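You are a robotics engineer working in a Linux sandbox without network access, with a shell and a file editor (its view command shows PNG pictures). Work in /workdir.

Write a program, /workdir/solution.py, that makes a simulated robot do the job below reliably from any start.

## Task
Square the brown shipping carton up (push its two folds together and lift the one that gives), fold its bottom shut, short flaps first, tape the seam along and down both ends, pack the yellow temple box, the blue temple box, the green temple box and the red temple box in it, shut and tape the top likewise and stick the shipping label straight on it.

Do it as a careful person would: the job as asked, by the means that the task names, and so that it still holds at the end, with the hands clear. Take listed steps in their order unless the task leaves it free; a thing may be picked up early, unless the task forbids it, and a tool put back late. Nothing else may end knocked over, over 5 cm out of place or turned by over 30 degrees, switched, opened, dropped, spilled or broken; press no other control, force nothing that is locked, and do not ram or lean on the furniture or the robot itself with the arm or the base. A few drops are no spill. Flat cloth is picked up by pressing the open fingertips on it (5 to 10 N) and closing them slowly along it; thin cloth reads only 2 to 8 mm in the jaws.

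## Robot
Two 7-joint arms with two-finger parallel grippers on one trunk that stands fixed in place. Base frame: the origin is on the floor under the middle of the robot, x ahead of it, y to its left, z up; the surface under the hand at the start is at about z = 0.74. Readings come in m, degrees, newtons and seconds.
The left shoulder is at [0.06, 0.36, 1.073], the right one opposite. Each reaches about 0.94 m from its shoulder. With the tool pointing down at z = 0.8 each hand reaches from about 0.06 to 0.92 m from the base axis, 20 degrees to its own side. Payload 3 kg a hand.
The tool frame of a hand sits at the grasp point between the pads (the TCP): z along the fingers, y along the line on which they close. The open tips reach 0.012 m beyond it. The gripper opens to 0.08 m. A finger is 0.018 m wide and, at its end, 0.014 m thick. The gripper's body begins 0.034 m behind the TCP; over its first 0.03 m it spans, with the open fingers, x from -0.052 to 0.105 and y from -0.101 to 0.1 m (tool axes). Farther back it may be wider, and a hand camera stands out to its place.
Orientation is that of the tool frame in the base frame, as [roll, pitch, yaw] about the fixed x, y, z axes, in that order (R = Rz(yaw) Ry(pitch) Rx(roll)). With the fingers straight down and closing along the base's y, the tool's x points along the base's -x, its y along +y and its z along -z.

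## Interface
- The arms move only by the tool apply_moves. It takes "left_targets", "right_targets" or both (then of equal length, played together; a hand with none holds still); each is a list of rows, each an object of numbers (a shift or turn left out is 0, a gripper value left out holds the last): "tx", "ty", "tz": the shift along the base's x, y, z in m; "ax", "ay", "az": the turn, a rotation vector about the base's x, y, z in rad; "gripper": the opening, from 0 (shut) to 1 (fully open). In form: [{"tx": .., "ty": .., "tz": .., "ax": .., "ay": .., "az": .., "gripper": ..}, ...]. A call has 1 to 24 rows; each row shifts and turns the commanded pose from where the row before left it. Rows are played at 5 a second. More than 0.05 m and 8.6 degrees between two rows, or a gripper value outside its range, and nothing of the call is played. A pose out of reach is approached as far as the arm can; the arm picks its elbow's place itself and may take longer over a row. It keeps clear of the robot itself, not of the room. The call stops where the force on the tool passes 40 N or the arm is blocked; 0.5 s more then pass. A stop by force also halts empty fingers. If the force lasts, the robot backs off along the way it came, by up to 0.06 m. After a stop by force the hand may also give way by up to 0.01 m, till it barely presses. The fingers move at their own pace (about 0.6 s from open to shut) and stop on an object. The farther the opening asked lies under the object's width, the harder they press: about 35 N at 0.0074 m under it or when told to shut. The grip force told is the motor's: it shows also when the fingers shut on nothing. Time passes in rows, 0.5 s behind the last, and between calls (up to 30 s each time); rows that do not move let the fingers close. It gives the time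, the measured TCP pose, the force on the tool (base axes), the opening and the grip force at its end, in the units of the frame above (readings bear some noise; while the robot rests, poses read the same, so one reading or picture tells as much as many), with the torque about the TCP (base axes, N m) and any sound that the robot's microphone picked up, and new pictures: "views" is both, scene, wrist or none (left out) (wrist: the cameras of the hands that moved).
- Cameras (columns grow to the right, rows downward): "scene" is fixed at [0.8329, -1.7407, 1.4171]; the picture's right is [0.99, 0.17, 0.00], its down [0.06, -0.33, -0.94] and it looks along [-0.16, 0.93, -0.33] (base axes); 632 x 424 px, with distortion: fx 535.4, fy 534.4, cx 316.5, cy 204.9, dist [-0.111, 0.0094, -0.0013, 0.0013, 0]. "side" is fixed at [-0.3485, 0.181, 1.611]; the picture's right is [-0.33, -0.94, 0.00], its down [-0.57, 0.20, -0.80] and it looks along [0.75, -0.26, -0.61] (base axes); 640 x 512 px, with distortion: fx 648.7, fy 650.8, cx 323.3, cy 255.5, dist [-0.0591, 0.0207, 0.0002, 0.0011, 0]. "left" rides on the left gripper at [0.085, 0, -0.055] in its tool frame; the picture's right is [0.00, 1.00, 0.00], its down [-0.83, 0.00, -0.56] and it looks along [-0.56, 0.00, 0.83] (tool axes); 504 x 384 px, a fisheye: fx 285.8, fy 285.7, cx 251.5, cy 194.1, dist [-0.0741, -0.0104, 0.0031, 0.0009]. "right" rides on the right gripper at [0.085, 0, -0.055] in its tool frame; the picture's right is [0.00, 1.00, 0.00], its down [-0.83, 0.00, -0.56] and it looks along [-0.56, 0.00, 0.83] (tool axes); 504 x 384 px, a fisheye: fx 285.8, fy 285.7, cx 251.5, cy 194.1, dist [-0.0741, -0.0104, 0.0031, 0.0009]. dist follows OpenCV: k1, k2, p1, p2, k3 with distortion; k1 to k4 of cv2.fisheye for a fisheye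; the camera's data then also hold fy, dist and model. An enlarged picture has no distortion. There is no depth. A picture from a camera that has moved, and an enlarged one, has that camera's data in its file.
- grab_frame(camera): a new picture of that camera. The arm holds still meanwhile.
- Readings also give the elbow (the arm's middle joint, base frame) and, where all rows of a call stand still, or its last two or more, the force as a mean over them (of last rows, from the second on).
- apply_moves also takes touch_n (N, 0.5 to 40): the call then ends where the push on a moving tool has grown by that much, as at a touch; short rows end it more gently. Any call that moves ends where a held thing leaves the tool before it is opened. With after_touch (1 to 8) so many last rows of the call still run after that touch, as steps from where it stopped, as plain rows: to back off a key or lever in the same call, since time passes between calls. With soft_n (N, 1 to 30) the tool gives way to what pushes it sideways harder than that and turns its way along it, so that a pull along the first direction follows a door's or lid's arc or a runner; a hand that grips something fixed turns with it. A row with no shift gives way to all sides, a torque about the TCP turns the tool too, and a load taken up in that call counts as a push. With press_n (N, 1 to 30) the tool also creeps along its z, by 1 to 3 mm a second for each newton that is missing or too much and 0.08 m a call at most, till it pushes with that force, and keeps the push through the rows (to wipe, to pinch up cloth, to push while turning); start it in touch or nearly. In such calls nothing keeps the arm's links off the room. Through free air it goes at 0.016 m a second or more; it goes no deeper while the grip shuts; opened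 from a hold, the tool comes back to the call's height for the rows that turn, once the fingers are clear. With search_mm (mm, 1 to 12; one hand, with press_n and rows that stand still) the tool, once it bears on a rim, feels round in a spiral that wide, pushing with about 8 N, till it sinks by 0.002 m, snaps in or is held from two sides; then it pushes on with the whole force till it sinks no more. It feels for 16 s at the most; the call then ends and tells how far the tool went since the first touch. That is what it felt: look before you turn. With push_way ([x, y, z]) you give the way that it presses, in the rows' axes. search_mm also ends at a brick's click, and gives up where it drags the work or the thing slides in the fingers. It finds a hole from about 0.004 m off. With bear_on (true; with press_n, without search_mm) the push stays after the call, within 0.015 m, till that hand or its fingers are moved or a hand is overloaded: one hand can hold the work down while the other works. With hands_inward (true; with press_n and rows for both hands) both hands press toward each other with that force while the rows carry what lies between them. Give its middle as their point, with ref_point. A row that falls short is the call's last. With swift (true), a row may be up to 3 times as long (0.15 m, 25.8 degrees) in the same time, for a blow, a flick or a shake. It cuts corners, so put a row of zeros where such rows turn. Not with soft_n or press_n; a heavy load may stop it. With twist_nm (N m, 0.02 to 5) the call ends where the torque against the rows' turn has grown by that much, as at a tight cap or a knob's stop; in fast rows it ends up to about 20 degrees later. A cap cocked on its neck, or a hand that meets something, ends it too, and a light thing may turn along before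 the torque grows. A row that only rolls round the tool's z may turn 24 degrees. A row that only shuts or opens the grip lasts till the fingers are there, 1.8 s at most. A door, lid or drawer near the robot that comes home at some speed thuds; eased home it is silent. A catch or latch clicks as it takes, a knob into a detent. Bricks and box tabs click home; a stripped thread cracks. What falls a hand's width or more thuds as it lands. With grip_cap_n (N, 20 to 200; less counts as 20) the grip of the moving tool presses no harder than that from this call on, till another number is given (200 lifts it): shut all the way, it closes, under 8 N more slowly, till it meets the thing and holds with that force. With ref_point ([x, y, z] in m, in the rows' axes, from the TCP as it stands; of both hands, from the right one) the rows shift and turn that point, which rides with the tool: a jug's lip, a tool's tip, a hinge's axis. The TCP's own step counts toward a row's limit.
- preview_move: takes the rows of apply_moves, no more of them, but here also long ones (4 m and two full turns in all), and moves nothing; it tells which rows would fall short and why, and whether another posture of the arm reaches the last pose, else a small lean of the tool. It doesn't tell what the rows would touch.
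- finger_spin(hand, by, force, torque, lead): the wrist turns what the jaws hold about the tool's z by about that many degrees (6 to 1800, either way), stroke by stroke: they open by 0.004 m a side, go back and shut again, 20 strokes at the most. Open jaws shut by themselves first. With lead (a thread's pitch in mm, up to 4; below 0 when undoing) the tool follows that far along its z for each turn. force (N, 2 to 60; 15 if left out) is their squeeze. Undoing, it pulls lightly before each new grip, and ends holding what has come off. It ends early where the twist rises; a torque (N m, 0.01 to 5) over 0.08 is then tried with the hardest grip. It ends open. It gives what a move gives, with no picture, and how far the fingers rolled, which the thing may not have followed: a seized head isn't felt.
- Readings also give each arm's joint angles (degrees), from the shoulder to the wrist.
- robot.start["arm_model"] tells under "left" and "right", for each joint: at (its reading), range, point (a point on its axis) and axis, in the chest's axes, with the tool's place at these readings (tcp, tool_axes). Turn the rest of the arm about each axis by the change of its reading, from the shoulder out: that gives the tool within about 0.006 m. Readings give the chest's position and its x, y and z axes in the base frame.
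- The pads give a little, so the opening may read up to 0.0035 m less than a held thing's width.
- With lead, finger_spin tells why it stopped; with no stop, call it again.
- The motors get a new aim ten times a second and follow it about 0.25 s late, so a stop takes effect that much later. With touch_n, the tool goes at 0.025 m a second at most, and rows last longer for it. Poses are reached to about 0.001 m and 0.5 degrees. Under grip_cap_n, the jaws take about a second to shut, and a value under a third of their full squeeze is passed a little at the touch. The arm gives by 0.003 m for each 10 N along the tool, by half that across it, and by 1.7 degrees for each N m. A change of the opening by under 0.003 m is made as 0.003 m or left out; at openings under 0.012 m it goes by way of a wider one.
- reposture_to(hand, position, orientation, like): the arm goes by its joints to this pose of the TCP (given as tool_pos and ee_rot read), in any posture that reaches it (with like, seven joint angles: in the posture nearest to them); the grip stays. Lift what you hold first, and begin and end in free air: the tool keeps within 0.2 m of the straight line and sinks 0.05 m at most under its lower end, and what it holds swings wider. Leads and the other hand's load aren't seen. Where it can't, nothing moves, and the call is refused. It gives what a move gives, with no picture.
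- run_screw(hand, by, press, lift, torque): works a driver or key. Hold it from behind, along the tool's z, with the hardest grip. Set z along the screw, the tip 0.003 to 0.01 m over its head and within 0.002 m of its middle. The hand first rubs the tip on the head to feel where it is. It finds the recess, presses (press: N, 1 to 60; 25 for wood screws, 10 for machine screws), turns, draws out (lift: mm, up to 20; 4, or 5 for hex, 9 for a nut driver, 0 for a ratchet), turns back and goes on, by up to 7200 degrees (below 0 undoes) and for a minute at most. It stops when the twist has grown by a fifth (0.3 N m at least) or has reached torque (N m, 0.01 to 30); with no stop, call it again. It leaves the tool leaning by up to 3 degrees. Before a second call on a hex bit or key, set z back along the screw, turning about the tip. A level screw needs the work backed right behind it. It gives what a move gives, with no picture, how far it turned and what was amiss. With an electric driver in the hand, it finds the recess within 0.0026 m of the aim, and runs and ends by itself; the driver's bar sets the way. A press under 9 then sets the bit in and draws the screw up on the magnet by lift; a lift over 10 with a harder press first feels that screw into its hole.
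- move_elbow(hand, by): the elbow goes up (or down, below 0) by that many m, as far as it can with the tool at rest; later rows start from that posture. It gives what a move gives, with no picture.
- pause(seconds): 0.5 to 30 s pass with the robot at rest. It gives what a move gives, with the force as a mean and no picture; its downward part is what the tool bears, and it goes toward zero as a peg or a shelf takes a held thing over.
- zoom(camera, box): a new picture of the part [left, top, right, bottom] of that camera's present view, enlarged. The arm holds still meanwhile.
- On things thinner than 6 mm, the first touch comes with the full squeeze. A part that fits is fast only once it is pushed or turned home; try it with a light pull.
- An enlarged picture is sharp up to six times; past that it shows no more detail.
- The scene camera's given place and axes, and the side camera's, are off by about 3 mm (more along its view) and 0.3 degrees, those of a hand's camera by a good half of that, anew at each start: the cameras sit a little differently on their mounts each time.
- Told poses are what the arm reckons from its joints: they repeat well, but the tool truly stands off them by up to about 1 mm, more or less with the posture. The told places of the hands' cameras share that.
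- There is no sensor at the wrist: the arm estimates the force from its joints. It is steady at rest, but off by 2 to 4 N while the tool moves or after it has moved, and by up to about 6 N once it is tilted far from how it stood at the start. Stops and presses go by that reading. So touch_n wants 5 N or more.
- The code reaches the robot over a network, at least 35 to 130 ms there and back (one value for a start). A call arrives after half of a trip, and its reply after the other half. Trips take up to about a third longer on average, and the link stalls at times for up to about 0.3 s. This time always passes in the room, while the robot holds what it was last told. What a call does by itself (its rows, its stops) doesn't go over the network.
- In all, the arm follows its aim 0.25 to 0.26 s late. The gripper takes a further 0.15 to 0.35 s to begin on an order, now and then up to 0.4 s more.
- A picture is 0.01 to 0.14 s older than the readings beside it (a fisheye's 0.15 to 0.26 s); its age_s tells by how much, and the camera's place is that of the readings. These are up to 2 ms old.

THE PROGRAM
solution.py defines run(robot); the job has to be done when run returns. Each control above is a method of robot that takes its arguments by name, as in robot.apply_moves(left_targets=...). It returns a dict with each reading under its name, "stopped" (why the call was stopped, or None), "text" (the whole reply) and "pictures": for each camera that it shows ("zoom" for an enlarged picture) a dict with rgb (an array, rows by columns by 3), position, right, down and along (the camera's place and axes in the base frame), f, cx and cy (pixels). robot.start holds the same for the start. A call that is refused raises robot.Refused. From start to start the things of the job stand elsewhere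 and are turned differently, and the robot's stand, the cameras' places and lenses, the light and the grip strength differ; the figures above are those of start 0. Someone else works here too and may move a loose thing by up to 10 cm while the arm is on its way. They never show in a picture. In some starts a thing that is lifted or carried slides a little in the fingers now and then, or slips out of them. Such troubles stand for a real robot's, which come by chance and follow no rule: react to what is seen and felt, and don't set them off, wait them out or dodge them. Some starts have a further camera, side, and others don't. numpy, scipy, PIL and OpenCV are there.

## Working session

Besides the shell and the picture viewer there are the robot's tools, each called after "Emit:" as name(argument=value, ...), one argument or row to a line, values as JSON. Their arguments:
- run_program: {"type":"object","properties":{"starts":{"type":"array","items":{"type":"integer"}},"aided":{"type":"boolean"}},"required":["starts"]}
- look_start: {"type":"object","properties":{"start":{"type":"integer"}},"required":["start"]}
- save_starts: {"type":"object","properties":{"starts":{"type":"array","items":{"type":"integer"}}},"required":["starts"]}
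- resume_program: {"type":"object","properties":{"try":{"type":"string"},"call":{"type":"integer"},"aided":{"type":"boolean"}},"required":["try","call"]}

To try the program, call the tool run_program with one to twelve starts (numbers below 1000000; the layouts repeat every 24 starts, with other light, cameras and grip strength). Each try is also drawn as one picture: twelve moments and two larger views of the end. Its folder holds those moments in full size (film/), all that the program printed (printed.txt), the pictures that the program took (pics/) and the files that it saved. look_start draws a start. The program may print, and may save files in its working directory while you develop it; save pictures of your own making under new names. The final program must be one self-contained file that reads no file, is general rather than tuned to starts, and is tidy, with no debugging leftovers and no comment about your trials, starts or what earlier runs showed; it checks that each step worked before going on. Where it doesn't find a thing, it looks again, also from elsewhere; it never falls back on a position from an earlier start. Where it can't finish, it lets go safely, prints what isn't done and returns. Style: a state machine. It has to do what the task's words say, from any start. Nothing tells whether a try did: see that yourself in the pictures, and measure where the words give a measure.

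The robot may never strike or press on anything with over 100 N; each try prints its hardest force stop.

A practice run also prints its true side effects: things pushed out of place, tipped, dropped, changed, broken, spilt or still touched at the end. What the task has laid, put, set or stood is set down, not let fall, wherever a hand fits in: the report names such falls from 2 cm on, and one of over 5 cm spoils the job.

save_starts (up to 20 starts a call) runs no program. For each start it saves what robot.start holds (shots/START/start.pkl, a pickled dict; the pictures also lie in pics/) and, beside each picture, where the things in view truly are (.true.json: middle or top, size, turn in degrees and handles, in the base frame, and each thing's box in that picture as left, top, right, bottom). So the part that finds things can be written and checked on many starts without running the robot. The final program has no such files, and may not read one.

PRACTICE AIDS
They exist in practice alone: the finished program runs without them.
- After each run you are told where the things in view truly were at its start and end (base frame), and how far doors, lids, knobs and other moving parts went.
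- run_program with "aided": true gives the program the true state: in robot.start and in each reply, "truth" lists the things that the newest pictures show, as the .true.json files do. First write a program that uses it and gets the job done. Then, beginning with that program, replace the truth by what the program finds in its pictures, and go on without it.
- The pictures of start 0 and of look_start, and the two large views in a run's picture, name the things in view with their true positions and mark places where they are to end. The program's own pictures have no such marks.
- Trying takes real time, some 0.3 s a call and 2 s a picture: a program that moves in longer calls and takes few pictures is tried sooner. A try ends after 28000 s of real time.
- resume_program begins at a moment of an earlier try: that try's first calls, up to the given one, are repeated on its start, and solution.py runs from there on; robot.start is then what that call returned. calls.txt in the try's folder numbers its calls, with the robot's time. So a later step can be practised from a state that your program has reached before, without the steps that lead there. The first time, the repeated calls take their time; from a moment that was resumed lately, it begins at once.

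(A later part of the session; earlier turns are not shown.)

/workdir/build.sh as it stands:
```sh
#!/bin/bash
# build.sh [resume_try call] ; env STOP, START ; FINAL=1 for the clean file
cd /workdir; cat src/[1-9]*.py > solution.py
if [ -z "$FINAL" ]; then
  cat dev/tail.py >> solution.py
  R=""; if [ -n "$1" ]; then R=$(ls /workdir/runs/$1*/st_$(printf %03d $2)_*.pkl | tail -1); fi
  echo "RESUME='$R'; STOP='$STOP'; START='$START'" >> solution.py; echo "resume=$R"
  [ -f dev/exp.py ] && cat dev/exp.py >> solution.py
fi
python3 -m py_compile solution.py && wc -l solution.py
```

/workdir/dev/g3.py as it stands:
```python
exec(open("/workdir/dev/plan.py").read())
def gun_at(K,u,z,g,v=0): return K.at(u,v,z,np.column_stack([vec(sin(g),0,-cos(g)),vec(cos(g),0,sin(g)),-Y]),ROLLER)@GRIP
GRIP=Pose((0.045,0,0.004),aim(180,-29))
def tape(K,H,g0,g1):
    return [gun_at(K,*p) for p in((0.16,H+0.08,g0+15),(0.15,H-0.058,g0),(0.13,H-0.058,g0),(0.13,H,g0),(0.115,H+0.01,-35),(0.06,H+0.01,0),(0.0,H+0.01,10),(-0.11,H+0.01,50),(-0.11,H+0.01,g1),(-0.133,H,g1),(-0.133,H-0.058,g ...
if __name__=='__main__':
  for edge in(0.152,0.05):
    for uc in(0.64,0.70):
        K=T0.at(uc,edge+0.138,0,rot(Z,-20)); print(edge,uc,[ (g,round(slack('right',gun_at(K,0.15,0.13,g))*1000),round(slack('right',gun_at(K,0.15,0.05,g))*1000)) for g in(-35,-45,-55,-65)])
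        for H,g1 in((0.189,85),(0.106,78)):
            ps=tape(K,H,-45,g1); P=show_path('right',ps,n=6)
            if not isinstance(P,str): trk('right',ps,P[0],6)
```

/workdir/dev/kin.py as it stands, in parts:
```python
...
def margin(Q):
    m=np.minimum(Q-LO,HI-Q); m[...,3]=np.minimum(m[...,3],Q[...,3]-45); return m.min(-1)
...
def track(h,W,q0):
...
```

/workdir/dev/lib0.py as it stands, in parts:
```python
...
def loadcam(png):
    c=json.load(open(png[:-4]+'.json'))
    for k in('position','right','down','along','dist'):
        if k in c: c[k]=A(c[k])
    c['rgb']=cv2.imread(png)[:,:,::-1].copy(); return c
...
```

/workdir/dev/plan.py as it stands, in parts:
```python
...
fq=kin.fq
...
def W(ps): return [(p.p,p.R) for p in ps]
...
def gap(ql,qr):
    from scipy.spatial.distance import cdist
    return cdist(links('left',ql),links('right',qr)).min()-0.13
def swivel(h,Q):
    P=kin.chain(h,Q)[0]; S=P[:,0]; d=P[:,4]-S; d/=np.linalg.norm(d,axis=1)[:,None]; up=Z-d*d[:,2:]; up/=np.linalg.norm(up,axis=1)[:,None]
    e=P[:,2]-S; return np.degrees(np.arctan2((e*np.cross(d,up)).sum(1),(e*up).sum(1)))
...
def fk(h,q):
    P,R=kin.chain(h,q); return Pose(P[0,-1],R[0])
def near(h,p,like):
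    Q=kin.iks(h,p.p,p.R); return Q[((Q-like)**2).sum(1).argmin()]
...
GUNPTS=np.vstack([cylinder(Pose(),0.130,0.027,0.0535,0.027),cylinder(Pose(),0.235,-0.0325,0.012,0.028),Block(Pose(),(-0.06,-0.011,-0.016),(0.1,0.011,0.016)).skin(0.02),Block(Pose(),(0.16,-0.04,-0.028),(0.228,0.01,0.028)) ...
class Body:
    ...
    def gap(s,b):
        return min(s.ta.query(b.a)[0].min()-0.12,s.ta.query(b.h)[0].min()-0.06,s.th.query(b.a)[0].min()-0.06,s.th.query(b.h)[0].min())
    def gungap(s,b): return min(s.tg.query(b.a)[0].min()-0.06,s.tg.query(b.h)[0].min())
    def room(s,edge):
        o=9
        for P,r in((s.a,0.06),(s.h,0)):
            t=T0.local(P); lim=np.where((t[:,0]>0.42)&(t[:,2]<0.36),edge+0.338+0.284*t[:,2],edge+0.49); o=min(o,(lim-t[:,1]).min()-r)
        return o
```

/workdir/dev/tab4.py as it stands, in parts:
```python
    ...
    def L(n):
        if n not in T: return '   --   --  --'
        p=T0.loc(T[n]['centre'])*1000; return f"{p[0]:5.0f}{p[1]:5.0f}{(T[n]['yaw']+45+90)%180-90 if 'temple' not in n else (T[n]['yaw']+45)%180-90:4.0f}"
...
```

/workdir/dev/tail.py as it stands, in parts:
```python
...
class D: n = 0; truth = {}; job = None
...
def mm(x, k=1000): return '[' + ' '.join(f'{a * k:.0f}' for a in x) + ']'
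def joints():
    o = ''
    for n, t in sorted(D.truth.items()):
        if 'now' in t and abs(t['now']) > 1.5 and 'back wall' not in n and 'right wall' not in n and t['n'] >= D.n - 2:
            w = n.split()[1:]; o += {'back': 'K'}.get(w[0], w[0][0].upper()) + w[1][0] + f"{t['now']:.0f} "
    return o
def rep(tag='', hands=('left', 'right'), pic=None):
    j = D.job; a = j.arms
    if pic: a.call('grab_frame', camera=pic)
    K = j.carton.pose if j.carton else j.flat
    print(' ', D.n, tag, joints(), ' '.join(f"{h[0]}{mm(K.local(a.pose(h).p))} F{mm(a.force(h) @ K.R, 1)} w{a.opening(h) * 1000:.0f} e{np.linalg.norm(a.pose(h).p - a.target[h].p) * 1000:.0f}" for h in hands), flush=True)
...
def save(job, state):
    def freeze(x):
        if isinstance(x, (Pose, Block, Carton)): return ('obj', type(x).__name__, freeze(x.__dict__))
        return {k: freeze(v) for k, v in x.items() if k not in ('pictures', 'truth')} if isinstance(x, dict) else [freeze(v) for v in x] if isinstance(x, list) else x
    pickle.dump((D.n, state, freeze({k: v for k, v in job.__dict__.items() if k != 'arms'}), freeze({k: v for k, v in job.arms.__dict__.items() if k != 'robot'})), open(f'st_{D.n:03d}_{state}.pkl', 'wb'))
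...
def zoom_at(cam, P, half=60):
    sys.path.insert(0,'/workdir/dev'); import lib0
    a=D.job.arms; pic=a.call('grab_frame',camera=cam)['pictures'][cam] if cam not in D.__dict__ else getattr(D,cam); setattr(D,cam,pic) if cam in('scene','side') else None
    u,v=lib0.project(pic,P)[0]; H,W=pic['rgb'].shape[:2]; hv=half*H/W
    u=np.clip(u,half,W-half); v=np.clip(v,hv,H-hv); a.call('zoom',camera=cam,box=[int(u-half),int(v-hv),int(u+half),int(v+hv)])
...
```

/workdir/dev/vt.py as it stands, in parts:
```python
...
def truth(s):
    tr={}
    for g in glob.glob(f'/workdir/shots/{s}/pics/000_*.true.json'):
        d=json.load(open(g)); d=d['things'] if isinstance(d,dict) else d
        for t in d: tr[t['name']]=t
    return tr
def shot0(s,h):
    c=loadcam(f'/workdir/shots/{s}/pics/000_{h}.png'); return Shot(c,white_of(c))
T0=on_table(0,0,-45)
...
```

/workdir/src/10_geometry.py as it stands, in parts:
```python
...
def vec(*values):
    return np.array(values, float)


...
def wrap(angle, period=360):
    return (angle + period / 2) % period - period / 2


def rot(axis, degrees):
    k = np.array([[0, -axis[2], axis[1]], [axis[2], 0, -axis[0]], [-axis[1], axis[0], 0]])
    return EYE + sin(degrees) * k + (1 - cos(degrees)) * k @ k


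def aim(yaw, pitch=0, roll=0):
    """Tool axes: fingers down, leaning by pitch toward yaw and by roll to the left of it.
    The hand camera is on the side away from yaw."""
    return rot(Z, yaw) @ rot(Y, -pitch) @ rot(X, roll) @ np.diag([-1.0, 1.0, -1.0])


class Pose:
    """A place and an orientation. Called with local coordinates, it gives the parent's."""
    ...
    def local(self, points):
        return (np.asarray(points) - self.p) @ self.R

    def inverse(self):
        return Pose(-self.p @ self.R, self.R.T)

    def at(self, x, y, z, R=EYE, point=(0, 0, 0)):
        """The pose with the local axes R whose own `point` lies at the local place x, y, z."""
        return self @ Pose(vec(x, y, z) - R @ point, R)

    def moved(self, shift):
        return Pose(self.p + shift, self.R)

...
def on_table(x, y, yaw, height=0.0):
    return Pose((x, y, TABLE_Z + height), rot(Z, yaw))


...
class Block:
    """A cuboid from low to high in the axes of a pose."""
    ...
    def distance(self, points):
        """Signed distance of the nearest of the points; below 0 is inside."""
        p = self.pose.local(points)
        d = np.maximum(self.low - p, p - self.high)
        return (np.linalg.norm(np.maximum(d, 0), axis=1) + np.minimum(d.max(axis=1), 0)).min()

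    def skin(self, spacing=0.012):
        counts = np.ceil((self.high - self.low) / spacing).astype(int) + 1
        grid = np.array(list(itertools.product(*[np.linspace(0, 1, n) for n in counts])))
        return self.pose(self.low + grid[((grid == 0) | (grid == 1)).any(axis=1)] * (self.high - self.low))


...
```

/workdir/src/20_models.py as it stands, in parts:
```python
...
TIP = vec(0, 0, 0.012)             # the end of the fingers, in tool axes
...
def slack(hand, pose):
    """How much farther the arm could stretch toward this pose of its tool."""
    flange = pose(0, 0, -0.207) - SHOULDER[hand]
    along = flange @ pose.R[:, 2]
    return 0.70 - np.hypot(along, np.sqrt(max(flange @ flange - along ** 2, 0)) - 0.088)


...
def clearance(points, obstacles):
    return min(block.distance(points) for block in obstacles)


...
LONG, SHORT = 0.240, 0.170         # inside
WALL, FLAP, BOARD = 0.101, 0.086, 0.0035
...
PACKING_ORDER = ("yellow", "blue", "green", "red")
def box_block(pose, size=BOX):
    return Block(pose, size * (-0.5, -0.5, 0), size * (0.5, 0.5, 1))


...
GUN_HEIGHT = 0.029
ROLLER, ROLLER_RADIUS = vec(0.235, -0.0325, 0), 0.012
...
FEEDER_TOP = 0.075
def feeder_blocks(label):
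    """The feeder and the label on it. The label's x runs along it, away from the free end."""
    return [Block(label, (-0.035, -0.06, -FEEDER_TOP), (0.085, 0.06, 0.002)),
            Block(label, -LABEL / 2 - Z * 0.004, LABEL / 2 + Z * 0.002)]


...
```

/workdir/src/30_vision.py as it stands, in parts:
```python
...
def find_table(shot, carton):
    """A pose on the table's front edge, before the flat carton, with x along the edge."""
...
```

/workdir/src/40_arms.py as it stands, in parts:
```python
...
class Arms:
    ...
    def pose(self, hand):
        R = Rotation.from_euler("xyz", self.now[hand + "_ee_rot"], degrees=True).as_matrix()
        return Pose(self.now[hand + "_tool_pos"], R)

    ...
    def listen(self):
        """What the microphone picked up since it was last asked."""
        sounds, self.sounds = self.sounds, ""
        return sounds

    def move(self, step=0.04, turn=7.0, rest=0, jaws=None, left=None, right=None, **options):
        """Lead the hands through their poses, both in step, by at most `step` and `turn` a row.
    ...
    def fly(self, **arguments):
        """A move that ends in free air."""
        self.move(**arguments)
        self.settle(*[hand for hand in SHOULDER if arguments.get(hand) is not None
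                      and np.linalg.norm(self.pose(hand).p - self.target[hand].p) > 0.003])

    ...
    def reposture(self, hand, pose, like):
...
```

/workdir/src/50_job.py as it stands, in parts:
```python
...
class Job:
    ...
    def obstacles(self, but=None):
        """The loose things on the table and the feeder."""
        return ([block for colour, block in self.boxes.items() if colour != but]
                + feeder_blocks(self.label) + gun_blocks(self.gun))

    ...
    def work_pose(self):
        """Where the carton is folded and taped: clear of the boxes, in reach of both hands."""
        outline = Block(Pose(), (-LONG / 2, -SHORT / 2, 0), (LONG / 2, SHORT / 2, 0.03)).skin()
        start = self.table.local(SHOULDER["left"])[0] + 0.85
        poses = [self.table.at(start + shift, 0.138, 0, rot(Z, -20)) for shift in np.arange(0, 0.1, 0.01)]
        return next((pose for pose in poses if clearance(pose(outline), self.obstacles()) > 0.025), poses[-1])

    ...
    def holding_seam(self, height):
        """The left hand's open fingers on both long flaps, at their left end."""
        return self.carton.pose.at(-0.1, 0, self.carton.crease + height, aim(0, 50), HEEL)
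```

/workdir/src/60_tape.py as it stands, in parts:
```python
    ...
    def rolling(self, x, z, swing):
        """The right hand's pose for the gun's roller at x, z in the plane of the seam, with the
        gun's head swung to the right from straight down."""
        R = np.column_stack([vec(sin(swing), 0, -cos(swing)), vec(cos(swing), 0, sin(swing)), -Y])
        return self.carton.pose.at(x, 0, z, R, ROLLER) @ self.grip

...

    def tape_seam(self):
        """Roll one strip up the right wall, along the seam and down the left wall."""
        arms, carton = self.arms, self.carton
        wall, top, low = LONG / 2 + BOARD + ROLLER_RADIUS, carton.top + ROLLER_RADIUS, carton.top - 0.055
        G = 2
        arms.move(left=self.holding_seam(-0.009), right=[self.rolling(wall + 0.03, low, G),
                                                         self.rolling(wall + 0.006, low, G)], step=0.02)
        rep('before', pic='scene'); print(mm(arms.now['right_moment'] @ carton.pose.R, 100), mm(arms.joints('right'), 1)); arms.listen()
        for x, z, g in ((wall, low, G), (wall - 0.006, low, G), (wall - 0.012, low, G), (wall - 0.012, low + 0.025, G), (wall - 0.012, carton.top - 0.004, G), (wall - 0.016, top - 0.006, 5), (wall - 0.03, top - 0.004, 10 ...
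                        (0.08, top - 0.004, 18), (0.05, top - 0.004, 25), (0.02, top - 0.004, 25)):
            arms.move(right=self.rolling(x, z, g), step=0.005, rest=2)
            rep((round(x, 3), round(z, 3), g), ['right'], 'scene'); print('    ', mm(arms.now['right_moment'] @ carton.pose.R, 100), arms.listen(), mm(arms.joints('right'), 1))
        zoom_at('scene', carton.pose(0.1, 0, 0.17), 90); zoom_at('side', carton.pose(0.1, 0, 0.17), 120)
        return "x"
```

```bash
cd /workdir; cat > dev/g7.py <<'E'
exec(open("/workdir/dev/g3.py").read().split("if __name__")[0])
import sys
from multiprocessing import Pool
def cem(f,x0,s,it=14,n=40):
    r=np.random.default_rng(0); m=np.array(x0,float); C=np.diag(np.array(s,float)**2); best=(f(m),m)
    for _ in range(it):
        S=r.multivariate_normal(m,C,n); v=np.array([f(x) for x in S]); E=S[np.argsort(-v)[:n//5]]
        C=0.5*C+0.5*(E-m).T@(E-m)/len(E); m=E.mean(0)
        if v.max()>best[0]: best=(v.max(),E[0])
    return best
def right_path(K,H,g1):
    ps=[gun_at(K,*p) for p in((0.135,H-0.055,2),(0.135,H,2),(0.05,H+0.01,25),(0.0,H+0.01,25),(-0.11,H+0.01,min(g1,45)),(-0.11,H+0.01,g1),(-0.133,H,g1),(-0.133,H-0.058,g1))]
    q0=near('right',ps[0],vec(-84,62,82,119,-95,14,27))
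    m,P=kin.track('right',W(ps),q0)
    if m<0: return m,None,None
    k=min(range(len(P)),key=lambda i:np.linalg.norm(fk('right',P[i]).p-ps[-3].p)); G=GRIP.inverse()(GUNPTS)
    return m,Body('right',P[12::3],0.022,G),Body('right',P[k::2],0.022,G)
def case(c):
    ky,g1,mode=c; S=[]
    for edge,uc in((0.15,0.64),(0.05,0.65)):
      for H in(0.189,0.106):
        K=T0.at(uc,edge+0.138,0,rot(Z,ky)); m,RA,RE=right_path(K,H,min(g1,78) if H<0.15 else g1)
        if m<0: return f'{c} right fails\n'
        S.append((K,H,edge,m,RA if mode=='all' else RE))
    def f(x,txt=False):
        o=[]; t=''
        for K,H,edge,m,R in S:
            p=K.at(x[0],min(x[1],0.075),H,aim(x[2],x[3])@rot(Z,x[4]),TIP); sl=slack('left',p)
            Q=kin.iks('left',p.p,p.R,n=200); Q=Q[(np.abs(Q[:,0])<110)&(kin.margin(Q)>3)&(Q[:,1]>0)] if len(Q) else Q
            if not len(Q): return -0.2+min(sl,0)
            sw=swivel('left',Q); q=Q[np.abs(sw-x[5]).argmin()]; B=Body('left',q,0.0)
            body=Block(K,(-0.124,-0.089,0),(0.124,0.089,H)).distance(B.h[p.local(B.h)[:,2]<-0.02])
            v=(R.gap(B)-0.03,R.gungap(B),B.room(edge),sl,body+0.005,x[0]+0.125); o.append(min(v)+0.05*np.minimum(v,0.03).mean()); t+=f'     e{edge} H{H} m{m:.0f} {np.round(np.array(v)*1000)} {fq(q)}\n'
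        return t if txt else min(o)
    b=cem(f,(-0.08,0.07,-30,35,45,-30),(0.02,0.005,12,10,35,20))
    return f'{c} {b[0]*1000:.0f} {np.round(b[1],3)}\n'+f(b[1],True)
if __name__=='__main__':
    for o in Pool(2).map(case,[(ky,g,mode) for ky in(-20,-10) for g in(58,85) for mode in('all','end')]): print(o,end='')
E
time python3 dev/g7.py
```

```text
(-20, 58, 'all') 11 [ -0.099   0.073 -50.604  25.414  54.288 -52.016]
     e0.15 H0.189 m35 [12. 11. 35. 12. 28. 26.] [3 67 57 60 -27 67 -127]
     e0.15 H0.106 m18 [10. 12. 11. 13. 28. 26.] [4 73 54 60 -30 61 -128]
     e0.05 H0.189 m19 [23. 12. 12. 19. 28. 26.] [9 66 58 63 -30 62 -118]
     e0.05 H0.106 m15 [21. 12. 10. 20. 28. 26.] [10 72 55 64 -32 56 -120]
(-20, 58, 'end') 9 [ -0.109   0.071 -54.335  21.97   73.615 -49.299]
     e0.15 H0.189 m35 [11.  9. 33. 14. 33. 16.] [3 65 56 61 -29 69 -148]
     e0.15 H0.106 m18 [10. 10.  9. 16. 33. 16.] [4 71 53 62 -30 62 -150]
     e0.05 H0.189 m19 [21. 10. 15. 20. 33. 16.] [9 65 57 64 -31 65 -140]
     e0.05 H0.106 m15 [19. 10.  9. 22. 33. 16.] [10 70 53 65 -32 58 -141]
(-20, 85, 'all') 10 [ -0.094   0.074 -49.359  26.58   58.624 -48.224]
     e0.15 H0.189 m27 [13. 11. 36.  9. 28. 31.] [5 66 54 59 -24 66 -132]
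     e0.15 H0.106 m16 [11. 11. 13. 10. 28. 31.] [5 73 53 59 -27 60 -133]
     e0.05 H0.189 m19 [24. 11. 18. 17. 28. 31.] [10 66 56 63 -26 61 -123]
     e0.05 H0.106 m15 [22. 11. 13. 17. 28. 31.] [11 72 53 62 -29 55 -125]
(-20, 85, 'end') 15 [ -0.1     0.071 -44.72   27.252  68.898 -43.67 ]
     e0.15 H0.189 m27 [23. 14. 39. 24. 27. 25.] [2 62 52 67 -20 59 -138]
     e0.15 H0.106 m16 [17. 15. 16. 25. 27. 25.] [5 67 47 67 -19 53 -141]
     e0.05 H0.189 m19 [43. 14. 18. 32. 27. 25.] [8 61 53 70 -23 55 -130]
     e0.05 H0.106 m15 [36. 15. 16. 31. 27. 25.] [11 67 47 70 -21 48 -133]
(-10, 58, 'all') 18 [ -0.052   0.077 -44.422  33.56   59.94  -38.037]
     e0.15 H0.189 m19 [24. 18. 41. 22. 18. 73.] [7 61 46 66 -10 50 -125]
     e0.15 H0.106 m6 [19. 18. 17. 20. 18. 73.] [9 68 43 65 -10 44 -128]
     e0.05 H0.189 m8 [35. 18. 40. 27. 18. 73.] [14 61 46 68 -13 44 -117]
     e0.05 H0.106 m0 [30. 18. 17. 24. 18. 73.] [16 68 43 67 -13 39 -120]
(-10, 58, 'end') 24 [ -0.079   0.08  -54.175  29.253  63.644 -32.574]
     e0.15 H0.189 m19 [31. 23. 49. 25. 27. 46.] [8 57 41 67 -6 56 -138]
     e0.15 H0.106 m6 [28. 23. 25. 25. 27. 46.] [10 63 38 67 -6 50 -141]
     e0.05 H0.189 m8 [39. 23. 49. 31. 27. 46.] [16 56 40 70 -6 51 -132]
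     e0.05 H0.106 m0 [35. 23. 25. 30. 27. 46.] [18 62 36 70 -5 45 -135]
(-10, 85, 'all') 18 [ -0.057   0.076 -42.976  29.75   51.722 -45.565]
     e0.15 H0.189 m19 [23. 17. 41. 24. 24. 68.] [4 64 52 66 -22 52 -108]
     e0.15 H0.106 m2 [21. 17. 17. 23. 24. 68.] [6 71 50 66 -25 46 -110]
     e0.05 H0.189 m7 [35. 17. 28. 28. 24. 68.] [11 63 51 68 -25 47 -100]
     e0.05 H0.106 m0 [32. 17. 17. 26. 24. 68.] [13 70 49 67 -27 42 -102]
(-10, 85, 'end') 26 [ -0.097   0.077 -61.693  27.123  59.861 -34.   ]
     e0.15 H0.189 m19 [68. 25. 50. 27. 30. 28.] [7 57 43 68 -9 61 -140]
     e0.15 H0.106 m2 [60. 25. 25. 28. 30. 28.] [9 62 38 69 -8 54 -143]
     e0.05 H0.189 m7 [86. 25. 50. 34. 30. 28.] [14 55 42 71 -8 56 -133]
     e0.05 H0.106 m0 [72. 25. 25. 34. 30. 28.] [15 62 40 71 -11 49 -135]
real	1m30.337s
user	2m37.381s
sys	0m0.220s
```

```bash
cd /workdir; cat dev/tab4.py | head -20; cat > dev/lay.py <<'E'
exec(open("/workdir/dev/plan.py").read())
def layout(s):
    tr=truth(s); L={}
    L['boxes']={c:box_block(on_table(*tr[c+' temple box']['centre'][:2],tr[c+' temple box']['yaw'])) for c in PACKING_ORDER}
    L['tr']=tr; return L
if __name__=='__main__':
    tr=truth(3)
    for k,v in tr.items(): print(k,{a:b for a,b in v.items() if a not in('name','box')})
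E
python3 dev/lay.py | cut -c1-260
```

```text
import sys; sys.path.insert(0,'/workdir/dev')
from kin import *
import glob
T0=Fr((0,0,0.74),-45)
print('shoulders',T0.loc(SH['left']),T0.loc(SH['right']))
for s in range(24):
    T={}
    for f in glob.glob(f'shots/{s}/pics/*.true.json'):
        j=json.load(open(f)); 
        for t in (j if isinstance(j,list) else j.get('things',j.get('truth',[]))): T[t['name'].replace('brown shipping ','')]=t
    def L(n):
        if n not in T: return '   --   --  --'
        p=T0.loc(T[n]['centre'])*1000; return f"{p[0]:5.0f}{p[1]:5.0f}{(T[n]['yaw']+45+90)%180-90 if 'temple' not in n else (T[n]['yaw']+45)%180-90:4.0f}"
    c=A(T['carton']['centre']) if 'carton' in T else A(0,0,0)
    print(f'{s:2d} C',L('carton'),f"dl{np.hypot(*(c-SH['left'])[:2]):.2f} |",'Y',L('yellow temple box'),'B',L('blue temple box'),'G',L('green temple box'),'R',L('red temple box'),'| lab',L('shipping label'), 'side' if glob.glob(f'shots/{s}/pics/*side.png') else '')
brown shipping carton {'centre': [0.645, -0.168, 0.742], 'size': [0.24, 0.101, 0.004], 'yaw': -45.0, 'tilt': 0, 'foot_top_z': [0.74, 0.743]}
yellow temple box {'centre': [0.457, -0.094, 0.757], 'size': [0.116, 0.042, 0.034], 'yaw': 47.0, 'tilt': 0, 'foot_top_z': [0.74, 0.774]}
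brown shipping carton inside {'top': [0.613, -0.2, 0.828], 'size': [0.228, 0.158], 'yaw': -45.0}
blue temple box {'centre': [0.401, -0.038, 0.757], 'size': [0.116, 0.042, 0.034], 'yaw': 43.0, 'tilt': 0, 'foot_top_z': [0.74, 0.774]}
green temple box {'centre': [0.564, 0.012, 0.757], 'size': [0.116, 0.042, 0.034], 'yaw': 46.0, 'tilt': 0, 'foot_top_z': [0.74, 0.774]}
red temple box {'centre': [0.507, 0.068, 0.757], 'size': [0.116, 0.042, 0.034], 'yaw': 43.0, 'tilt': 0, 'foot_top_z': [0.74, 0.774]}
shipping label {'centre': [0.634, 0.139, 0.815], 'size': [0.076, 0.114, 0.0], 'yaw': -45.0, 'tilt': 0, 'foot_top_z': [0.814, 0.816]}
label feeder {'centre': [0.653, 0.158, 0.777], 'size': [0.12, 0.118, 0.075], 'yaw': -45.0, 'tilt': 0, 'foot_top_z': [0.74, 0.815]}
brown shipping carton left bottom flap {'centre': [0.556, -0.207, 0.749], 'handles': [[0.551, -0.251, 0.75]], 'moves': 'turns', 'axis': [0.71, -0.71, 0.03], 'pivot': [0.587, -0.177, 0.749], 'now': 0.0, 'shut_open': [90.0, 0.0]}
brown shipping carton front bottom flap {'centre': [0.578, -0.235, 0.742], 'handles': [[0.526, -0.232, 0.742]], 'moves': 'turns', 'axis': [-0.71, 0.71, 0.0], 'pivot': [0.609, -0.204, 0.742], 'now': 0.0, 'shut_open': [90.0, 0.0]}
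brown shipping carton left wall {'centre': [0.62, -0.144, 0.749], 'moves': 'turns', 'axis': [-0.71, -0.71, 0.0], 'pivot': [0.68, -0.204, 0.75], 'now': 2.0, 'shut_open': [90.0, 0.0]}
brown shipping carton back bottom flap {'centre': [0.699, -0.355, 0.752], 'handles': [[0.702, -0.407, 0.752]], 'moves': 'turns', 'axis': [0.71, -0.71, 0.0], 'pivot': [0.729, -0.324, 0.752], 'now': 0.0, 'shut_open': [90.0, 0.0]}
brown shipping carton left top flap {'centre': [0.684, -0.08, 0.749], 'handles': [[0.708, -0.055, 0.749]], 'moves': 'turns', 'axis': [-0.71, 0.71, -0.03], 'pivot': [0.653, -0.111, 0.749], 'now': 0.0, 'shut_open': [90.0, 0.0]}
brown shipping carton front top flap {'centre': [0.711, -0.102, 0.742], 'handles': [[0.736, -0.078, 0.742]], 'moves': 'turns', 'axis': [0.71, -0.71, 0.0], 'pivot': [0.681, -0.133, 0.742], 'now': 0.0, 'shut_open': [90.0, 0.0]}
brown shipping carton right bottom flap {'centre': [0.726, -0.377, 0.745], 'handles': [[0.682, -0.382, 0.744]], 'moves': 'turns', 'axis': [-0.71, 0.71, -0.03], 'pivot': [0.757, -0.346, 0.745], 'now': -0.0, 'shut_open': [90.0, 0.0]}
brown shipping carton back wall {'centre': [0.765, -0.289, 0.752], 'moves': 'turns', 'axis': [-0.71, -0.71, 0.0], 'pivot': [0.85, -0.373, 0.75], 'now': 178.0, 'shut_open': [90.0, 0.0]}
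```

```bash
cd /workdir; cat > dev/lay.py <<'E'
exec(open("/workdir/dev/plan.py").read())
def layout(s):
    tr=truth(s); L={}
    L['boxes']={c:box_block(on_table(*tr[c+' temple box']['centre'][:2],tr[c+' temple box']['yaw'])) for c in PACKING_ORDER if c+' temple box' in tr}
    t=tr.get('shipping label'); L['label']=on_table(*t['centre'][:2],t['yaw']+90,FEEDER_TOP) if t else None
    t=tr['brown shipping carton']; L['flat']=on_table(*t['centre'][:2],t['yaw'])
    L['tr']=tr; return L
E
cat > dev/l1.py <<'E'
exec(open("/workdir/dev/lay.py").read())
import re
print(os.listdir('/workdir/dev'))
outline = Block(Pose(), (-LONG / 2, -SHORT / 2, 0), (LONG / 2, SHORT / 2, 0.03)).skin()
for s in range(24):
    L=layout(s); lab=T0.local(L['label'].p) if L['label'] else vec(0,0,0); fl=T0.local(L['flat'].p)
    c=loadcam(f'/workdir/shots/{s}/pics/000_right.png'); tb=find_table(shot0(s,'right'),L['flat']); edge=T0.local(tb.p)[1] if tb else np.nan
    e=[0.05,0.1,0.15][int(np.argmin(np.abs(edge-vec(.05,.1,.15))))]
    obs=list(L['boxes'].values())+(feeder_blocks(L['label']) if L['label'] else [])
    o=''
    for ky in(-20,-12):
        o+=f" ky{ky}:"+str(next(int(u*1000) for u in np.arange(0.5,0.8,0.005) if clearance(T0.at(u,e+0.138,0,rot(Z,ky))(outline),obs)>0.015))
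    print(s,f'edge{edge*1000:.0f} flat{(fl[:2]*1000).round()} lab{(lab[:2]*1000).round()} n{len(L["boxes"])}',o)
E
python3 dev/l1.py | tail -24
```

```text
['k2.py', 't1.py', 'mos.py', 'top.py', 'lay.py', 'g3.py', 'tab4.py', 'g4.py', 'tail.py', 'k3.py', 'col.py', 'g2.py', 'kin.py', 'tab3.py', 'g6.py', 'g7.py', 'vt.py', 'lib0.py', 't2.py', 'lay.pkl', 'plan.py', 'g1.py', 'tab2.py', '__pycache__', 'tab.py', 'k4.py', 'g5.py', 'k1.py', 'l1.py', 'last.sh', 'm.png']
0 edge98 flat[602. 247.] lab[332. 510.] n4  ky-20:555 ky-12:555
1 edge51 flat[638. 298.] lab[418. 460.] n4  ky-20:630 ky-12:625
2 edge144 flat[575. 337.] lab[350. 547.] n4  ky-20:570 ky-12:560
3 edge148 flat[575. 337.] lab[350. 547.] n4  ky-20:570 ky-12:565
4 edge97 flat[583. 308.] lab[379. 492.] n4  ky-20:590 ky-12:585
5 edge144 flat[596. 255.] lab[364. 564.] n4  ky-20:595 ky-12:590Traceback (most recent call last):
  File "/workdir/dev/l1.py", line 6, in <module>
    L=layout(s); lab=T0.local(L['label'].p) if L['label'] else vec(0,0,0); fl=T0.local(L['flat'].p)
  File "<string>", line 6, in layout
KeyError: 'brown shipping carton'
```

```bash
cd /workdir; python3 - <<'E'
import pickle
d=pickle.load(open('dev/lay.pkl','rb')); print(type(d), len(d)); 
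x=d[0] if isinstance(d,(list,dict)) else d
print(str(x)[:600])
E
grep -l lay.pkl dev/*.py; cat dev/tab3.py | head -32; cat dev/last.sh
```

```text
<class 'dict'> 24
((np.float64(0.6004364479509684), np.float64(-0.25042313718755743), np.float64(-33.714169939901765)), (np.float64(0.89999321097406), np.float64(-0.5789658466436813), np.float64(67.40526785178923)))
dev/g1.py
import sys; sys.path.insert(0,'/workdir/dev')
from lib0 import *
AR=arms(); R_=AR['right']
print(R_.lo,R_.hi,R_.at); print(AR['left'].lo,AR['left'].hi)
ROL=A(0.235,-0.0325,0)
def gunR(F,g):
    a=np.sin(np.radians(g))*F.u-np.cos(np.radians(g))*Z; n=-F.v
    return np.column_stack([a,np.cross(n,a),n])
def gripR(th,side):
    t=np.radians(th); z=A(np.sin(t),0,-np.cos(t))
    return tool(z,x=(-side,0,0))
rng=np.random.default_rng(0)
for yaw,c in((-45,(0.645,-0.168)),(-45,(0.68,-0.25)),(-25,(0.66,-0.2))):
  F=Fr((c[0],c[1],0.74),yaw)
  for th in(0,30,45):
    for side in(1,-1):
      path=[]
      for H in (0.187,0.105):
        path.append([(0.132,H-0.05,-20),(0.132,H,-15),(0.12,H+0.012,-10),(0,H+0.012,0),(-0.06,H+0.012,30),(-0.12,H+0.012,60),(-0.132,H,65),(-0.132,H-0.06,65),(-0.14,H-0.06,30)])
      out=''
      for P in path:
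        best=None
        for tr in range(8):
            q=R_.at+rng.normal(size=7)*A(30,20,30,10,40,40,90)*(tr>0); q=np.clip(q,R_.lo+5,R_.hi-5); Q=[];E=[]
            for k,(u,z,g) in enumerate(P):
                Rg=gunR(F,g); p=F(u,0,z)+Rg@(A(0.03,0,0)-ROL); R=Rg@gripR(th,side)
                q,e=R_.ik(p,R,q,pull=(R_.lo+R_.hi)/2 if k==0 else None); Q.append(q);E.append(e)
            Q=A(Q); m=np.minimum(Q-R_.lo,R_.hi-Q).min(0)
            sc=(max(E)<1e-3)*100+m.min()-max(E)*100
            if best is None or sc>best[0]: best=(sc,m,Q,E)
        out+=f' | err{max(best[3]):.3f} marg{best[1].min():.0f}(j{best[1].argmin()+1}) q0{best[2][0].round(0)} q7{best[2][-2].round(0)}'
      print(yaw,c,th,side,out.replace('.','').replace('  ',' '))
d=$(ls -d /workdir/runs/* | tail -1); echo $d
```

```bash
cd /workdir; cat > dev/lay.py <<'E'
exec(open("/workdir/dev/plan.py").read())
LAY=pickle.load(open('/workdir/dev/lay.pkl','rb'))
def layout(s):
    tr=truth(s); L={}
    L['boxes']={c:box_block(on_table(*tr[c+' temple box']['centre'][:2],tr[c+' temple box']['yaw'])) for c in PACKING_ORDER if c+' temple box' in tr}
    t=tr.get('shipping label'); L['label']=on_table(*t['centre'][:2],t['yaw']+90,FEEDER_TOP) if t else None
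    L['flat']=on_table(*LAY[s][0]) if s in LAY and LAY[s][0] else None; L['gun']=on_table(*LAY[s][1],GUN_HEIGHT) if LAY[s][1] else None
    L['tr']=tr; return L
E
sed -i '/listdir/d' dev/l1.py; python3 dev/l1.py | tail -24
```

```text
0 edge99 flat[602. 247.] lab[332. 510.] n4  ky-20:555 ky-12:555
1 edge51 flat[635. 300.] lab[418. 460.] n4  ky-20:630 ky-12:625
2 edge144 flat[578. 336.] lab[350. 547.] n4  ky-20:570 ky-12:560
3 edge147 flat[575. 337.] lab[350. 547.] n4  ky-20:570 ky-12:565
4 edge97 flat[584. 309.] lab[379. 492.] n4  ky-20:590 ky-12:585
5 edge146 flat[599. 254.] lab[364. 564.] n4  ky-20:595 ky-12:590
6 edge145 flat[652. 284.] lab[407. 567.] n4  ky-20:670 ky-12:665
7 edge147 flat[576. 338.] lab[350. 547.] n4  ky-20:570 ky-12:565
8 edge94 flat[627. 290.] lab[400. 497.] n4  ky-20:620 ky-12:615
9 edge98 flat[581. 338.] lab[320. 493.] n4  ky-20:585 ky-12:580
10 edge149 flat[576. 340.] lab[350. 547.] n4  ky-20:570 ky-12:565
11 edge140 flat[602. 246.] lab[332. 556.] n4  ky-20:600 ky-12:590
12 edge152 flat[585. 306.] lab[335. 539.] n4  ky-20:570 ky-12:565
13 edge50 flat[574. 237.] lab[351. 447.] n4  ky-20:605 ky-12:600
14 edge155 flat[573. 340.] lab[350. 547.] n4  ky-20:570 ky-12:565
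15 edge151 flat[577. 337.] lab[350. 547.] n4  ky-20:570 ky-12:565
16 edge149 flat[573. 336.] lab[350. 547.] n4  ky-20:570 ky-12:565
17 edge144 flat[577. 336.] lab[350. 547.] n4  ky-20:570 ky-12:565
18 edge150 flat[575. 340.] lab[350. 547.] n4  ky-20:575 ky-12:580
19 edge149 flat[575. 336.] lab[350. 547.] n4  ky-20:570 ky-12:565
20 edge92 flat[657. 230.] lab[375. 499.] n4  ky-20:600 ky-12:590
21 edge149 flat[575. 339.] lab[350. 547.] n4  ky-20:580 ky-12:580
22 edge144 flat[577. 278.] lab[340. 562.] n4  ky-20:575 ky-12:565
23 edge102 flat[581. 219.] lab[334. 473.] n4  ky-20:590 ky-12:585
```

```bash
cd /workdir; python3 - <<'E'
s=open('dev/g7.py').read()
s=s.replace("ky,g1,mode=c; S=[]","ky,g1,mode,u0=c; S=[]").replace("for edge,uc in((0.15,0.64),(0.05,0.65)):","for edge,uc in((0.15,u0),(0.05,u0+0.025)):")
s=s.replace("x[0]+0.125)","(x[0]+0.075))").replace("(-0.08,0.07,-30,35,45,-30)","(-0.05,0.07,-40,33,55,-35)")
s=s.replace("[(ky,g,mode) for ky in(-20,-10) for g in(58,85) for mode in('all','end')]","[(ky,g,'all',u) for ky in(-25,-20,-15) for g in(70,) for u in(0.59,0.61)]")
open('dev/g7.py','w').write(s)
E
time python3 dev/g7.py
```

```text
(-25, 70, 'all', 0.59) 6 [ -0.066   0.076 -52.345  29.456  41.8   -57.701]
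     e0.15 H0.189 m31 [12.  6. 29. 12. 26.  9.] [0 70 63 60 -30 71 -120]
     e0.15 H0.106 m18 [12.  8.  6. 13. 26.  9.] [1 77 62 60 -34 65 -122]
     e0.05 H0.189 m21 [24. 21.  9.  6. 26.  9.] [10 72 64 56 -32 68 -113]
     e0.05 H0.106 m16 [22. 21.  6.  6. 26.  9.] [11 77 58 56 -31 62 -117]
(-25, 70, 'all', 0.61) 2 [ -0.073   0.081 -45.738  29.606  63.406 -65.592]
     e0.15 H0.189 m32 [ 8.  1. 35. 11. 26.  2.] [-1 75 70 58 -38 69 -133]
     e0.15 H0.106 m19 [ 8.  3.  7. 11. 26.  2.] [-0 82 69 58 -43 64 -135]
     e0.05 H0.189 m21 [20. 12.  2.  4. 26.  2.] [9 77 71 54 -41 67 -127]
     e0.05 H0.106 m17 [17. 12.  6.  4. 26.  2.] [10 81 65 54 -40 61 -130]
(-20, 70, 'all', 0.59) 15 [ -0.057   0.068 -54.896  30.054  44.515 -49.594]
     e0.15 H0.189 m33 [17. 15. 41. 22. 24. 18.] [0 66 58 65 -23 65 -122]
     e0.15 H0.106 m20 [15. 15. 18. 22. 24. 18.] [2 71 53 65 -23 59 -125]
     e0.05 H0.189 m17 [30. 15. 16. 14. 24. 18.] [10 67 58 61 -24 63 -115]
     e0.05 H0.106 m13 [26. 15. 18. 14. 24. 18.] [12 73 53 61 -24 56 -118]
(-20, 70, 'all', 0.61) 13 [ -0.062   0.071 -46.626  31.354  56.487 -52.294]
     e0.15 H0.189 m34 [12. 14. 40. 21. 23. 13.] [0 67 58 65 -24 60 -127]
     e0.15 H0.106 m20 [13. 14. 15. 21. 23. 13.] [1 74 57 64 -28 55 -128]
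     e0.05 H0.189 m16 [24. 14. 17. 14. 23. 13.] [10 68 57 61 -25 58 -120]
     e0.05 H0.106 m14 [21. 14. 13. 13. 23. 13.] [11 76 56 60 -29 53 -122]
(-15, 70, 'all', 0.59) 20 [ -0.043   0.076 -51.065  31.317  55.119 -43.45 ]
     e0.15 H0.189 m31 [24. 19. 43. 32. 23. 32.] [2 60 51 70 -14 56 -128]
     e0.15 H0.106 m19 [24. 19. 20. 31. 23. 32.] [3 68 49 70 -17 51 -130]
     e0.05 H0.189 m13 [38. 19. 24. 24. 23. 32.] [11 63 52 66 -18 54 -120]
     e0.05 H0.106 m10 [33. 19. 20. 22. 23. 32.] [13 69 48 66 -18 48 -123]
(-15, 70, 'all', 0.61) 17 [ -0.055   0.077 -44.459  28.695  53.215 -47.247]
     e0.15 H0.189 m31 [18. 16. 40. 32. 25. 20.] [1 63 55 70 -24 55 -115]
     e0.15 H0.106 m16 [16. 16. 16. 31. 25. 20.] [2 70 52 69 -27 49 -117]
     e0.05 H0.189 m13 [27. 16. 26. 22. 25. 20.] [11 64 53 65 -24 53 -108]
     e0.05 H0.106 m10 [25. 16. 16. 21. 25. 20.] [13 71 50 64 -27 47 -110]
real	1m32.859s
user	2m48.576s
sys	0m0.105s
```

```bash
cd /workdir
python3 - <<'E'
s=open('src/50_job.py').read()
s=s.replace("[0] + 0.85\n","[0] + 0.81\n").replace("0.138, 0, rot(Z, -20)) for shift in np.arange(0, 0.1, 0.01)]","0.133, 0, rot(Z, -15)) for shift in np.arange(0, 0.12, 0.01)]").replace("self.obstacles()) > 0.025)","self.obstacles()) > 0.018)")
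open('src/50_job.py','w').write(s)
s=open('src/60_tape.py').read()
i=s.index("    def tape_seam(self):")
s=s[:i]+'''    def steadying(self, height):
        """The left hand's shut fingers on the far flap, with the arm behind the tape gun's way."""
        poses = [self.carton.pose.at(x, 0.073, self.carton.top + height, aim(-48, 30) @ rot(Z, 55), TIP)
                 for x in np.arange(-0.05, -0.111, -0.005)]
        return next((pose for pose in poses if slack("left", pose.moved(-Z * height)) > 0.018), poses[-1])

    def tape_seam(self):
        """Roll one strip up the right wall, along the seam and down the left wall."""
        arms, carton = self.arms, self.carton
        wall, top, low = LONG / 2 + BOARD + ROLLER_RADIUS, carton.top + ROLLER_RADIUS, carton.top - 0.055

        def roll(*path):
            for p in path:
                arms.move(right=self.rolling(*p), step=0.005, rest=2)
                rep(mm(p[:2]) + str(p[2]), pic='scene'); print('    ', mm(arms.now['right_moment'] @ carton.pose.R, 100), arms.listen(), mm(arms.joints('right'), 1), cart())

        arms.move(left=self.holding_seam(-0.009),
                  right=[self.rolling(wall + 0.03, low, 2), self.rolling(wall + 0.006, low, 2)], step=0.02)
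        arms.move(right=[self.rolling(*p) for p in ((wall - 0.012, low, 2), (wall - 0.012, carton.top - 0.004, 2), (wall - 0.016, top - 0.006, 5), (wall - 0.03, top - 0.004, 10))], step=0.005)
        roll((0.06, top - 0.004, 18))
        save(self, 'tape_on')
        return "tape_on"

    def tape_on(self):
        arms, carton = self.arms, self.carton
        wall, top, low = LONG / 2 + BOARD + ROLLER_RADIUS, carton.top + ROLLER_RADIUS, carton.top - 0.055

        def roll(*path):
            for p in path:
                arms.move(right=self.rolling(*p), step=0.005, rest=2)
                rep(mm(p[:2]) + str(p[2]), pic='scene'); print('    ', mm(arms.now['right_moment'] @ carton.pose.R, 100), arms.listen(), mm(arms.joints('right'), 1), cart())

        arms.move(left=[self.holding_seam(0.03), self.holding_seam(0.04).moved(carton.pose.R @ (-0.02, 0.08, 0))], jaws={"left": 0}, step=0.02)
        rep('off', pic='scene')
        arms.reposture("left", self.steadying(0.03), (3, 66, 51, 69, -18, 53, -124))
        arms.move(left=self.steadying(0.008), step=0.01)
        for h in (0.002, -0.002, -0.005):
            arms.move(left=self.steadying(h), step=0.003, rest=2); rep(h, ['left'])
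        roll((0.0, top - 0.004, 25), (-0.06, top - 0.004, 35), (-0.105, top - 0.004, 45), (-0.105, top - 0.006, 55), (-0.105, top - 0.007, 65))
        save(self, 'tape_end')
        return "tape_end"

    def tape_end(self):
        arms, carton = self.arms, self.carton
        wall, top, low = LONG / 2 + BOARD + ROLLER_RADIUS, carton.top + ROLLER_RADIUS, carton.top - 0.055

        def roll(*path):
            for p in path:
                arms.move(right=self.rolling(*p), step=0.005, rest=2)
                rep(mm(p[:2]) + str(p[2]), pic='scene'); print('    ', mm(arms.now['right_moment'] @ carton.pose.R, 100), arms.listen(), mm(arms.joints('right'), 1), cart())

        roll((-wall + 0.014, top - 0.008, 65), (-wall + 0.007, top - 0.018, 65), (-wall + 0.006, low + 0.025, 65), (-wall + 0.006, low, 65), (-wall - 0.02, low, 65))
        arms.move(left=self.steadying(0.05), step=0.02)
        arms.fly(left=self.steadying(0.2).moved(carton.pose.R @ (-0.1, 0.03, 0)))
        for p in ((-wall - 0.06, low, 60), (-wall - 0.07, low + 0.05, 50), (-wall - 0.07, low + 0.1, 40), (-wall - 0.07, low + 0.13, 40)):
            arms.move(right=self.rolling(*p), step=0.02); print(arms.listen())
        zoom_at('scene', carton.pose(0, 0, 0.17), 90); zoom_at('side', carton.pose(-0.1, 0, 0.17), 120)
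        return "x"


'''
open('src/60_tape.py','w').write(s)
open('dev/tail.py','a').write('''def cart():
    c = D.job.carton; t = D.truth.get('carton')
    if not t or t['n'] < D.n - 2: return ''
    b = Y * (SHORT + BOARD) / 2; p = c.pose.local(t['centre'])
    return f"cart{mm((p - b * np.sign(p[1]))[:2])} {wrap(t['yaw'] - c.pose.yaw, 180):.1f}"
''')
E
./build.sh 038 31
```

```text
resume=/workdir/runs/038_start3/st_031_square.pkl
1148 solution.py
```

Emit:
resume_program(
  try="038_start3",
  call=31,
  aided=true,
)

```text
start 3: the program ran to its end; ended at 69 s after 4 calls; force stops 0; side effects: ship carton left bottom is still touched; ship carton right bottom is still touched; picture: runs/043_start3/film.png
truly, at the start (base frame, m): brown shipping carton middle [0.645, -0.168, 0.742], turned -45.0 degrees; yellow temple box middle [0.457, -0.094, 0.757], turned 47.0 degrees; brown shipping carton inside top [0.613, -0.2, 0.828], turned -45.0 degrees; blue temple box middle [0.401, -0.038, 0.757], turned 43.0 degrees; green temple box middle [0.564, 0.012, 0.757], turned 46.0 degrees; red temple box middle [0.507, 0.068, 0.757], turned 43.0 degrees; shipping label middle [0.634, 0.139, 0.815], turned -45.0 degrees; label feeder middle [0.653, 0.158, 0.777], turned -45.0 degrees; brown shipping carton left bottom flap middle [0.556, -0.207, 0.749], turned to 0.0 degrees (shut 90.0, open 0.0); brown shipping carton front bottom flap middle [0.578, -0.235, 0.742], turned to 0.0 degrees (shut 90.0, open 0.0); brown shipping carton left wall middle [0.62, -0.144, 0.749], turned to 2.0 degrees (shut 90.0, open 0.0); brown shipping carton back bottom flap middle [0.699, -0.355, 0.752], turned to 0.0 degrees (shut 90.0, open 0.0); brown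 shipping carton left top flap middle [0.684, -0.08, 0.749], turned to 0.0 degrees (shut 90.0, open 0.0); brown shipping carton front top flap middle [0.711, -0.102, 0.742], turned to 0.0 degrees (shut 90.0, open 0.0); brown shipping carton right bottom flap middle [0.726, -0.377, 0.745], turned to -0.0 degrees (shut 90.0, open 0.0); brown shipping carton back wall middle [0.765, -0.289, 0.752], turned to 178.0 degrees (shut 90.0, open 0.0)
truly, at the end (base frame, m): brown shipping carton middle [0.597, -0.304, 0.886], turned -60.0 degrees; yellow temple box middle [0.457, -0.094, 0.757], turned 47.0 degrees; brown shipping carton inside top [0.672, -0.26, 0.931], turned -60.0 degrees; blue temple box middle [0.401, -0.038, 0.757], turned 43.0 degrees; green temple box middle [0.564, 0.012, 0.757], turned 46.0 degrees; red temple box middle [0.507, 0.068, 0.757], turned 43.0 degrees; shipping label middle [0.634, 0.139, 0.815], turned -45.0 degrees; brown shipping carton right bottom flap middle [0.686, -0.327, 0.976], turned to 0.1 degrees (shut 90.0, open 0.0); brown shipping carton left bottom flap middle [0.563, -0.117, 0.976], turned to 0.4 degrees (shut 90.0, open 0.0); brown shipping carton front bottom flap middle [0.597, -0.304, 0.98], turned to 0.1 degrees (shut 90.0, open 0.0); brown shipping carton back bottom flap middle [0.652, -0.14, 0.98], turned to 0.1 degrees (shut 90.0, open 0.0); brown shipping carton right wall middle [0.686, -0.326, 0.886], turned to 132.1 degrees (shut 90.0, open 0.0); brown shipping carton left wall middle [0.563, -0.117, 0.886], turned to 132.1 degrees (shut 90.0, open 0.0); brown shipping carton back wall middle [0.652, -0.14, 0.886], turned to 47.9 degrees (shut 90.0, open 0.0); brown shipping carton right top flap middle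 [0.686, -0.326, 0.796], turned to 0.9 degrees (shut 90.0, open 0.0); brown shipping carton left top flap middle [0.562, -0.117, 0.796], turned to -1.3 degrees (shut 90.0, open 0.0)
truly, parts that move: brown shipping carton left bottom flap turns from 90 (shut) to 0 (open) degrees: 0 at the start, -0.4 to 0.4 on the way, 0.4 at the end; brown shipping carton front bottom flap turns from 90 (shut) to 0 (open) degrees: 0 at the start, 0 to 0.1 on the way, 0.1 at the end; brown shipping carton left wall turns from 90 (shut) to 0 (open) degrees: 2 at the start, 2 to 132.1 on the way, 132.1 at the end; brown shipping carton back bottom flap turns from 90 (shut) to 0 (open) degrees: 0 at the start, 0 to 0.1 on the way, 0.1 at the end; brown shipping carton left top flap turns from 90 (shut) to 0 (open) degrees: 0 at the start, -1.3 to 0 on the way, -1.3 at the end; brown shipping carton front top flap turns from 90 (shut) to 0 (open) degrees: 0 at the start, 0 to 0 on the way, 0 at the end; brown shipping carton right bottom flap turns from 90 (shut) to 0 (open) degrees: -0 at the start, -0.2 to 0.1 on the way, 0.1 at the end; brown shipping carton back wall turns from 90 (shut) to 0 (open) degrees: 178 at the start, 47.9 to 178 on the way, 47.9 at the end
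31 square t=55 real=0
35 TROUBLE left hand out of reach, approached as far as the arm can: row 23 (row 23: the arm would meet the other arm; short by 0.001 m and 5.0 degrees) ['square:821', 'move:579']
  35  Lw132  l[-178 25 274] F[1 -1 -4] w3 e0 r[68 -49 272] F[0 2 1] w4 e0
```

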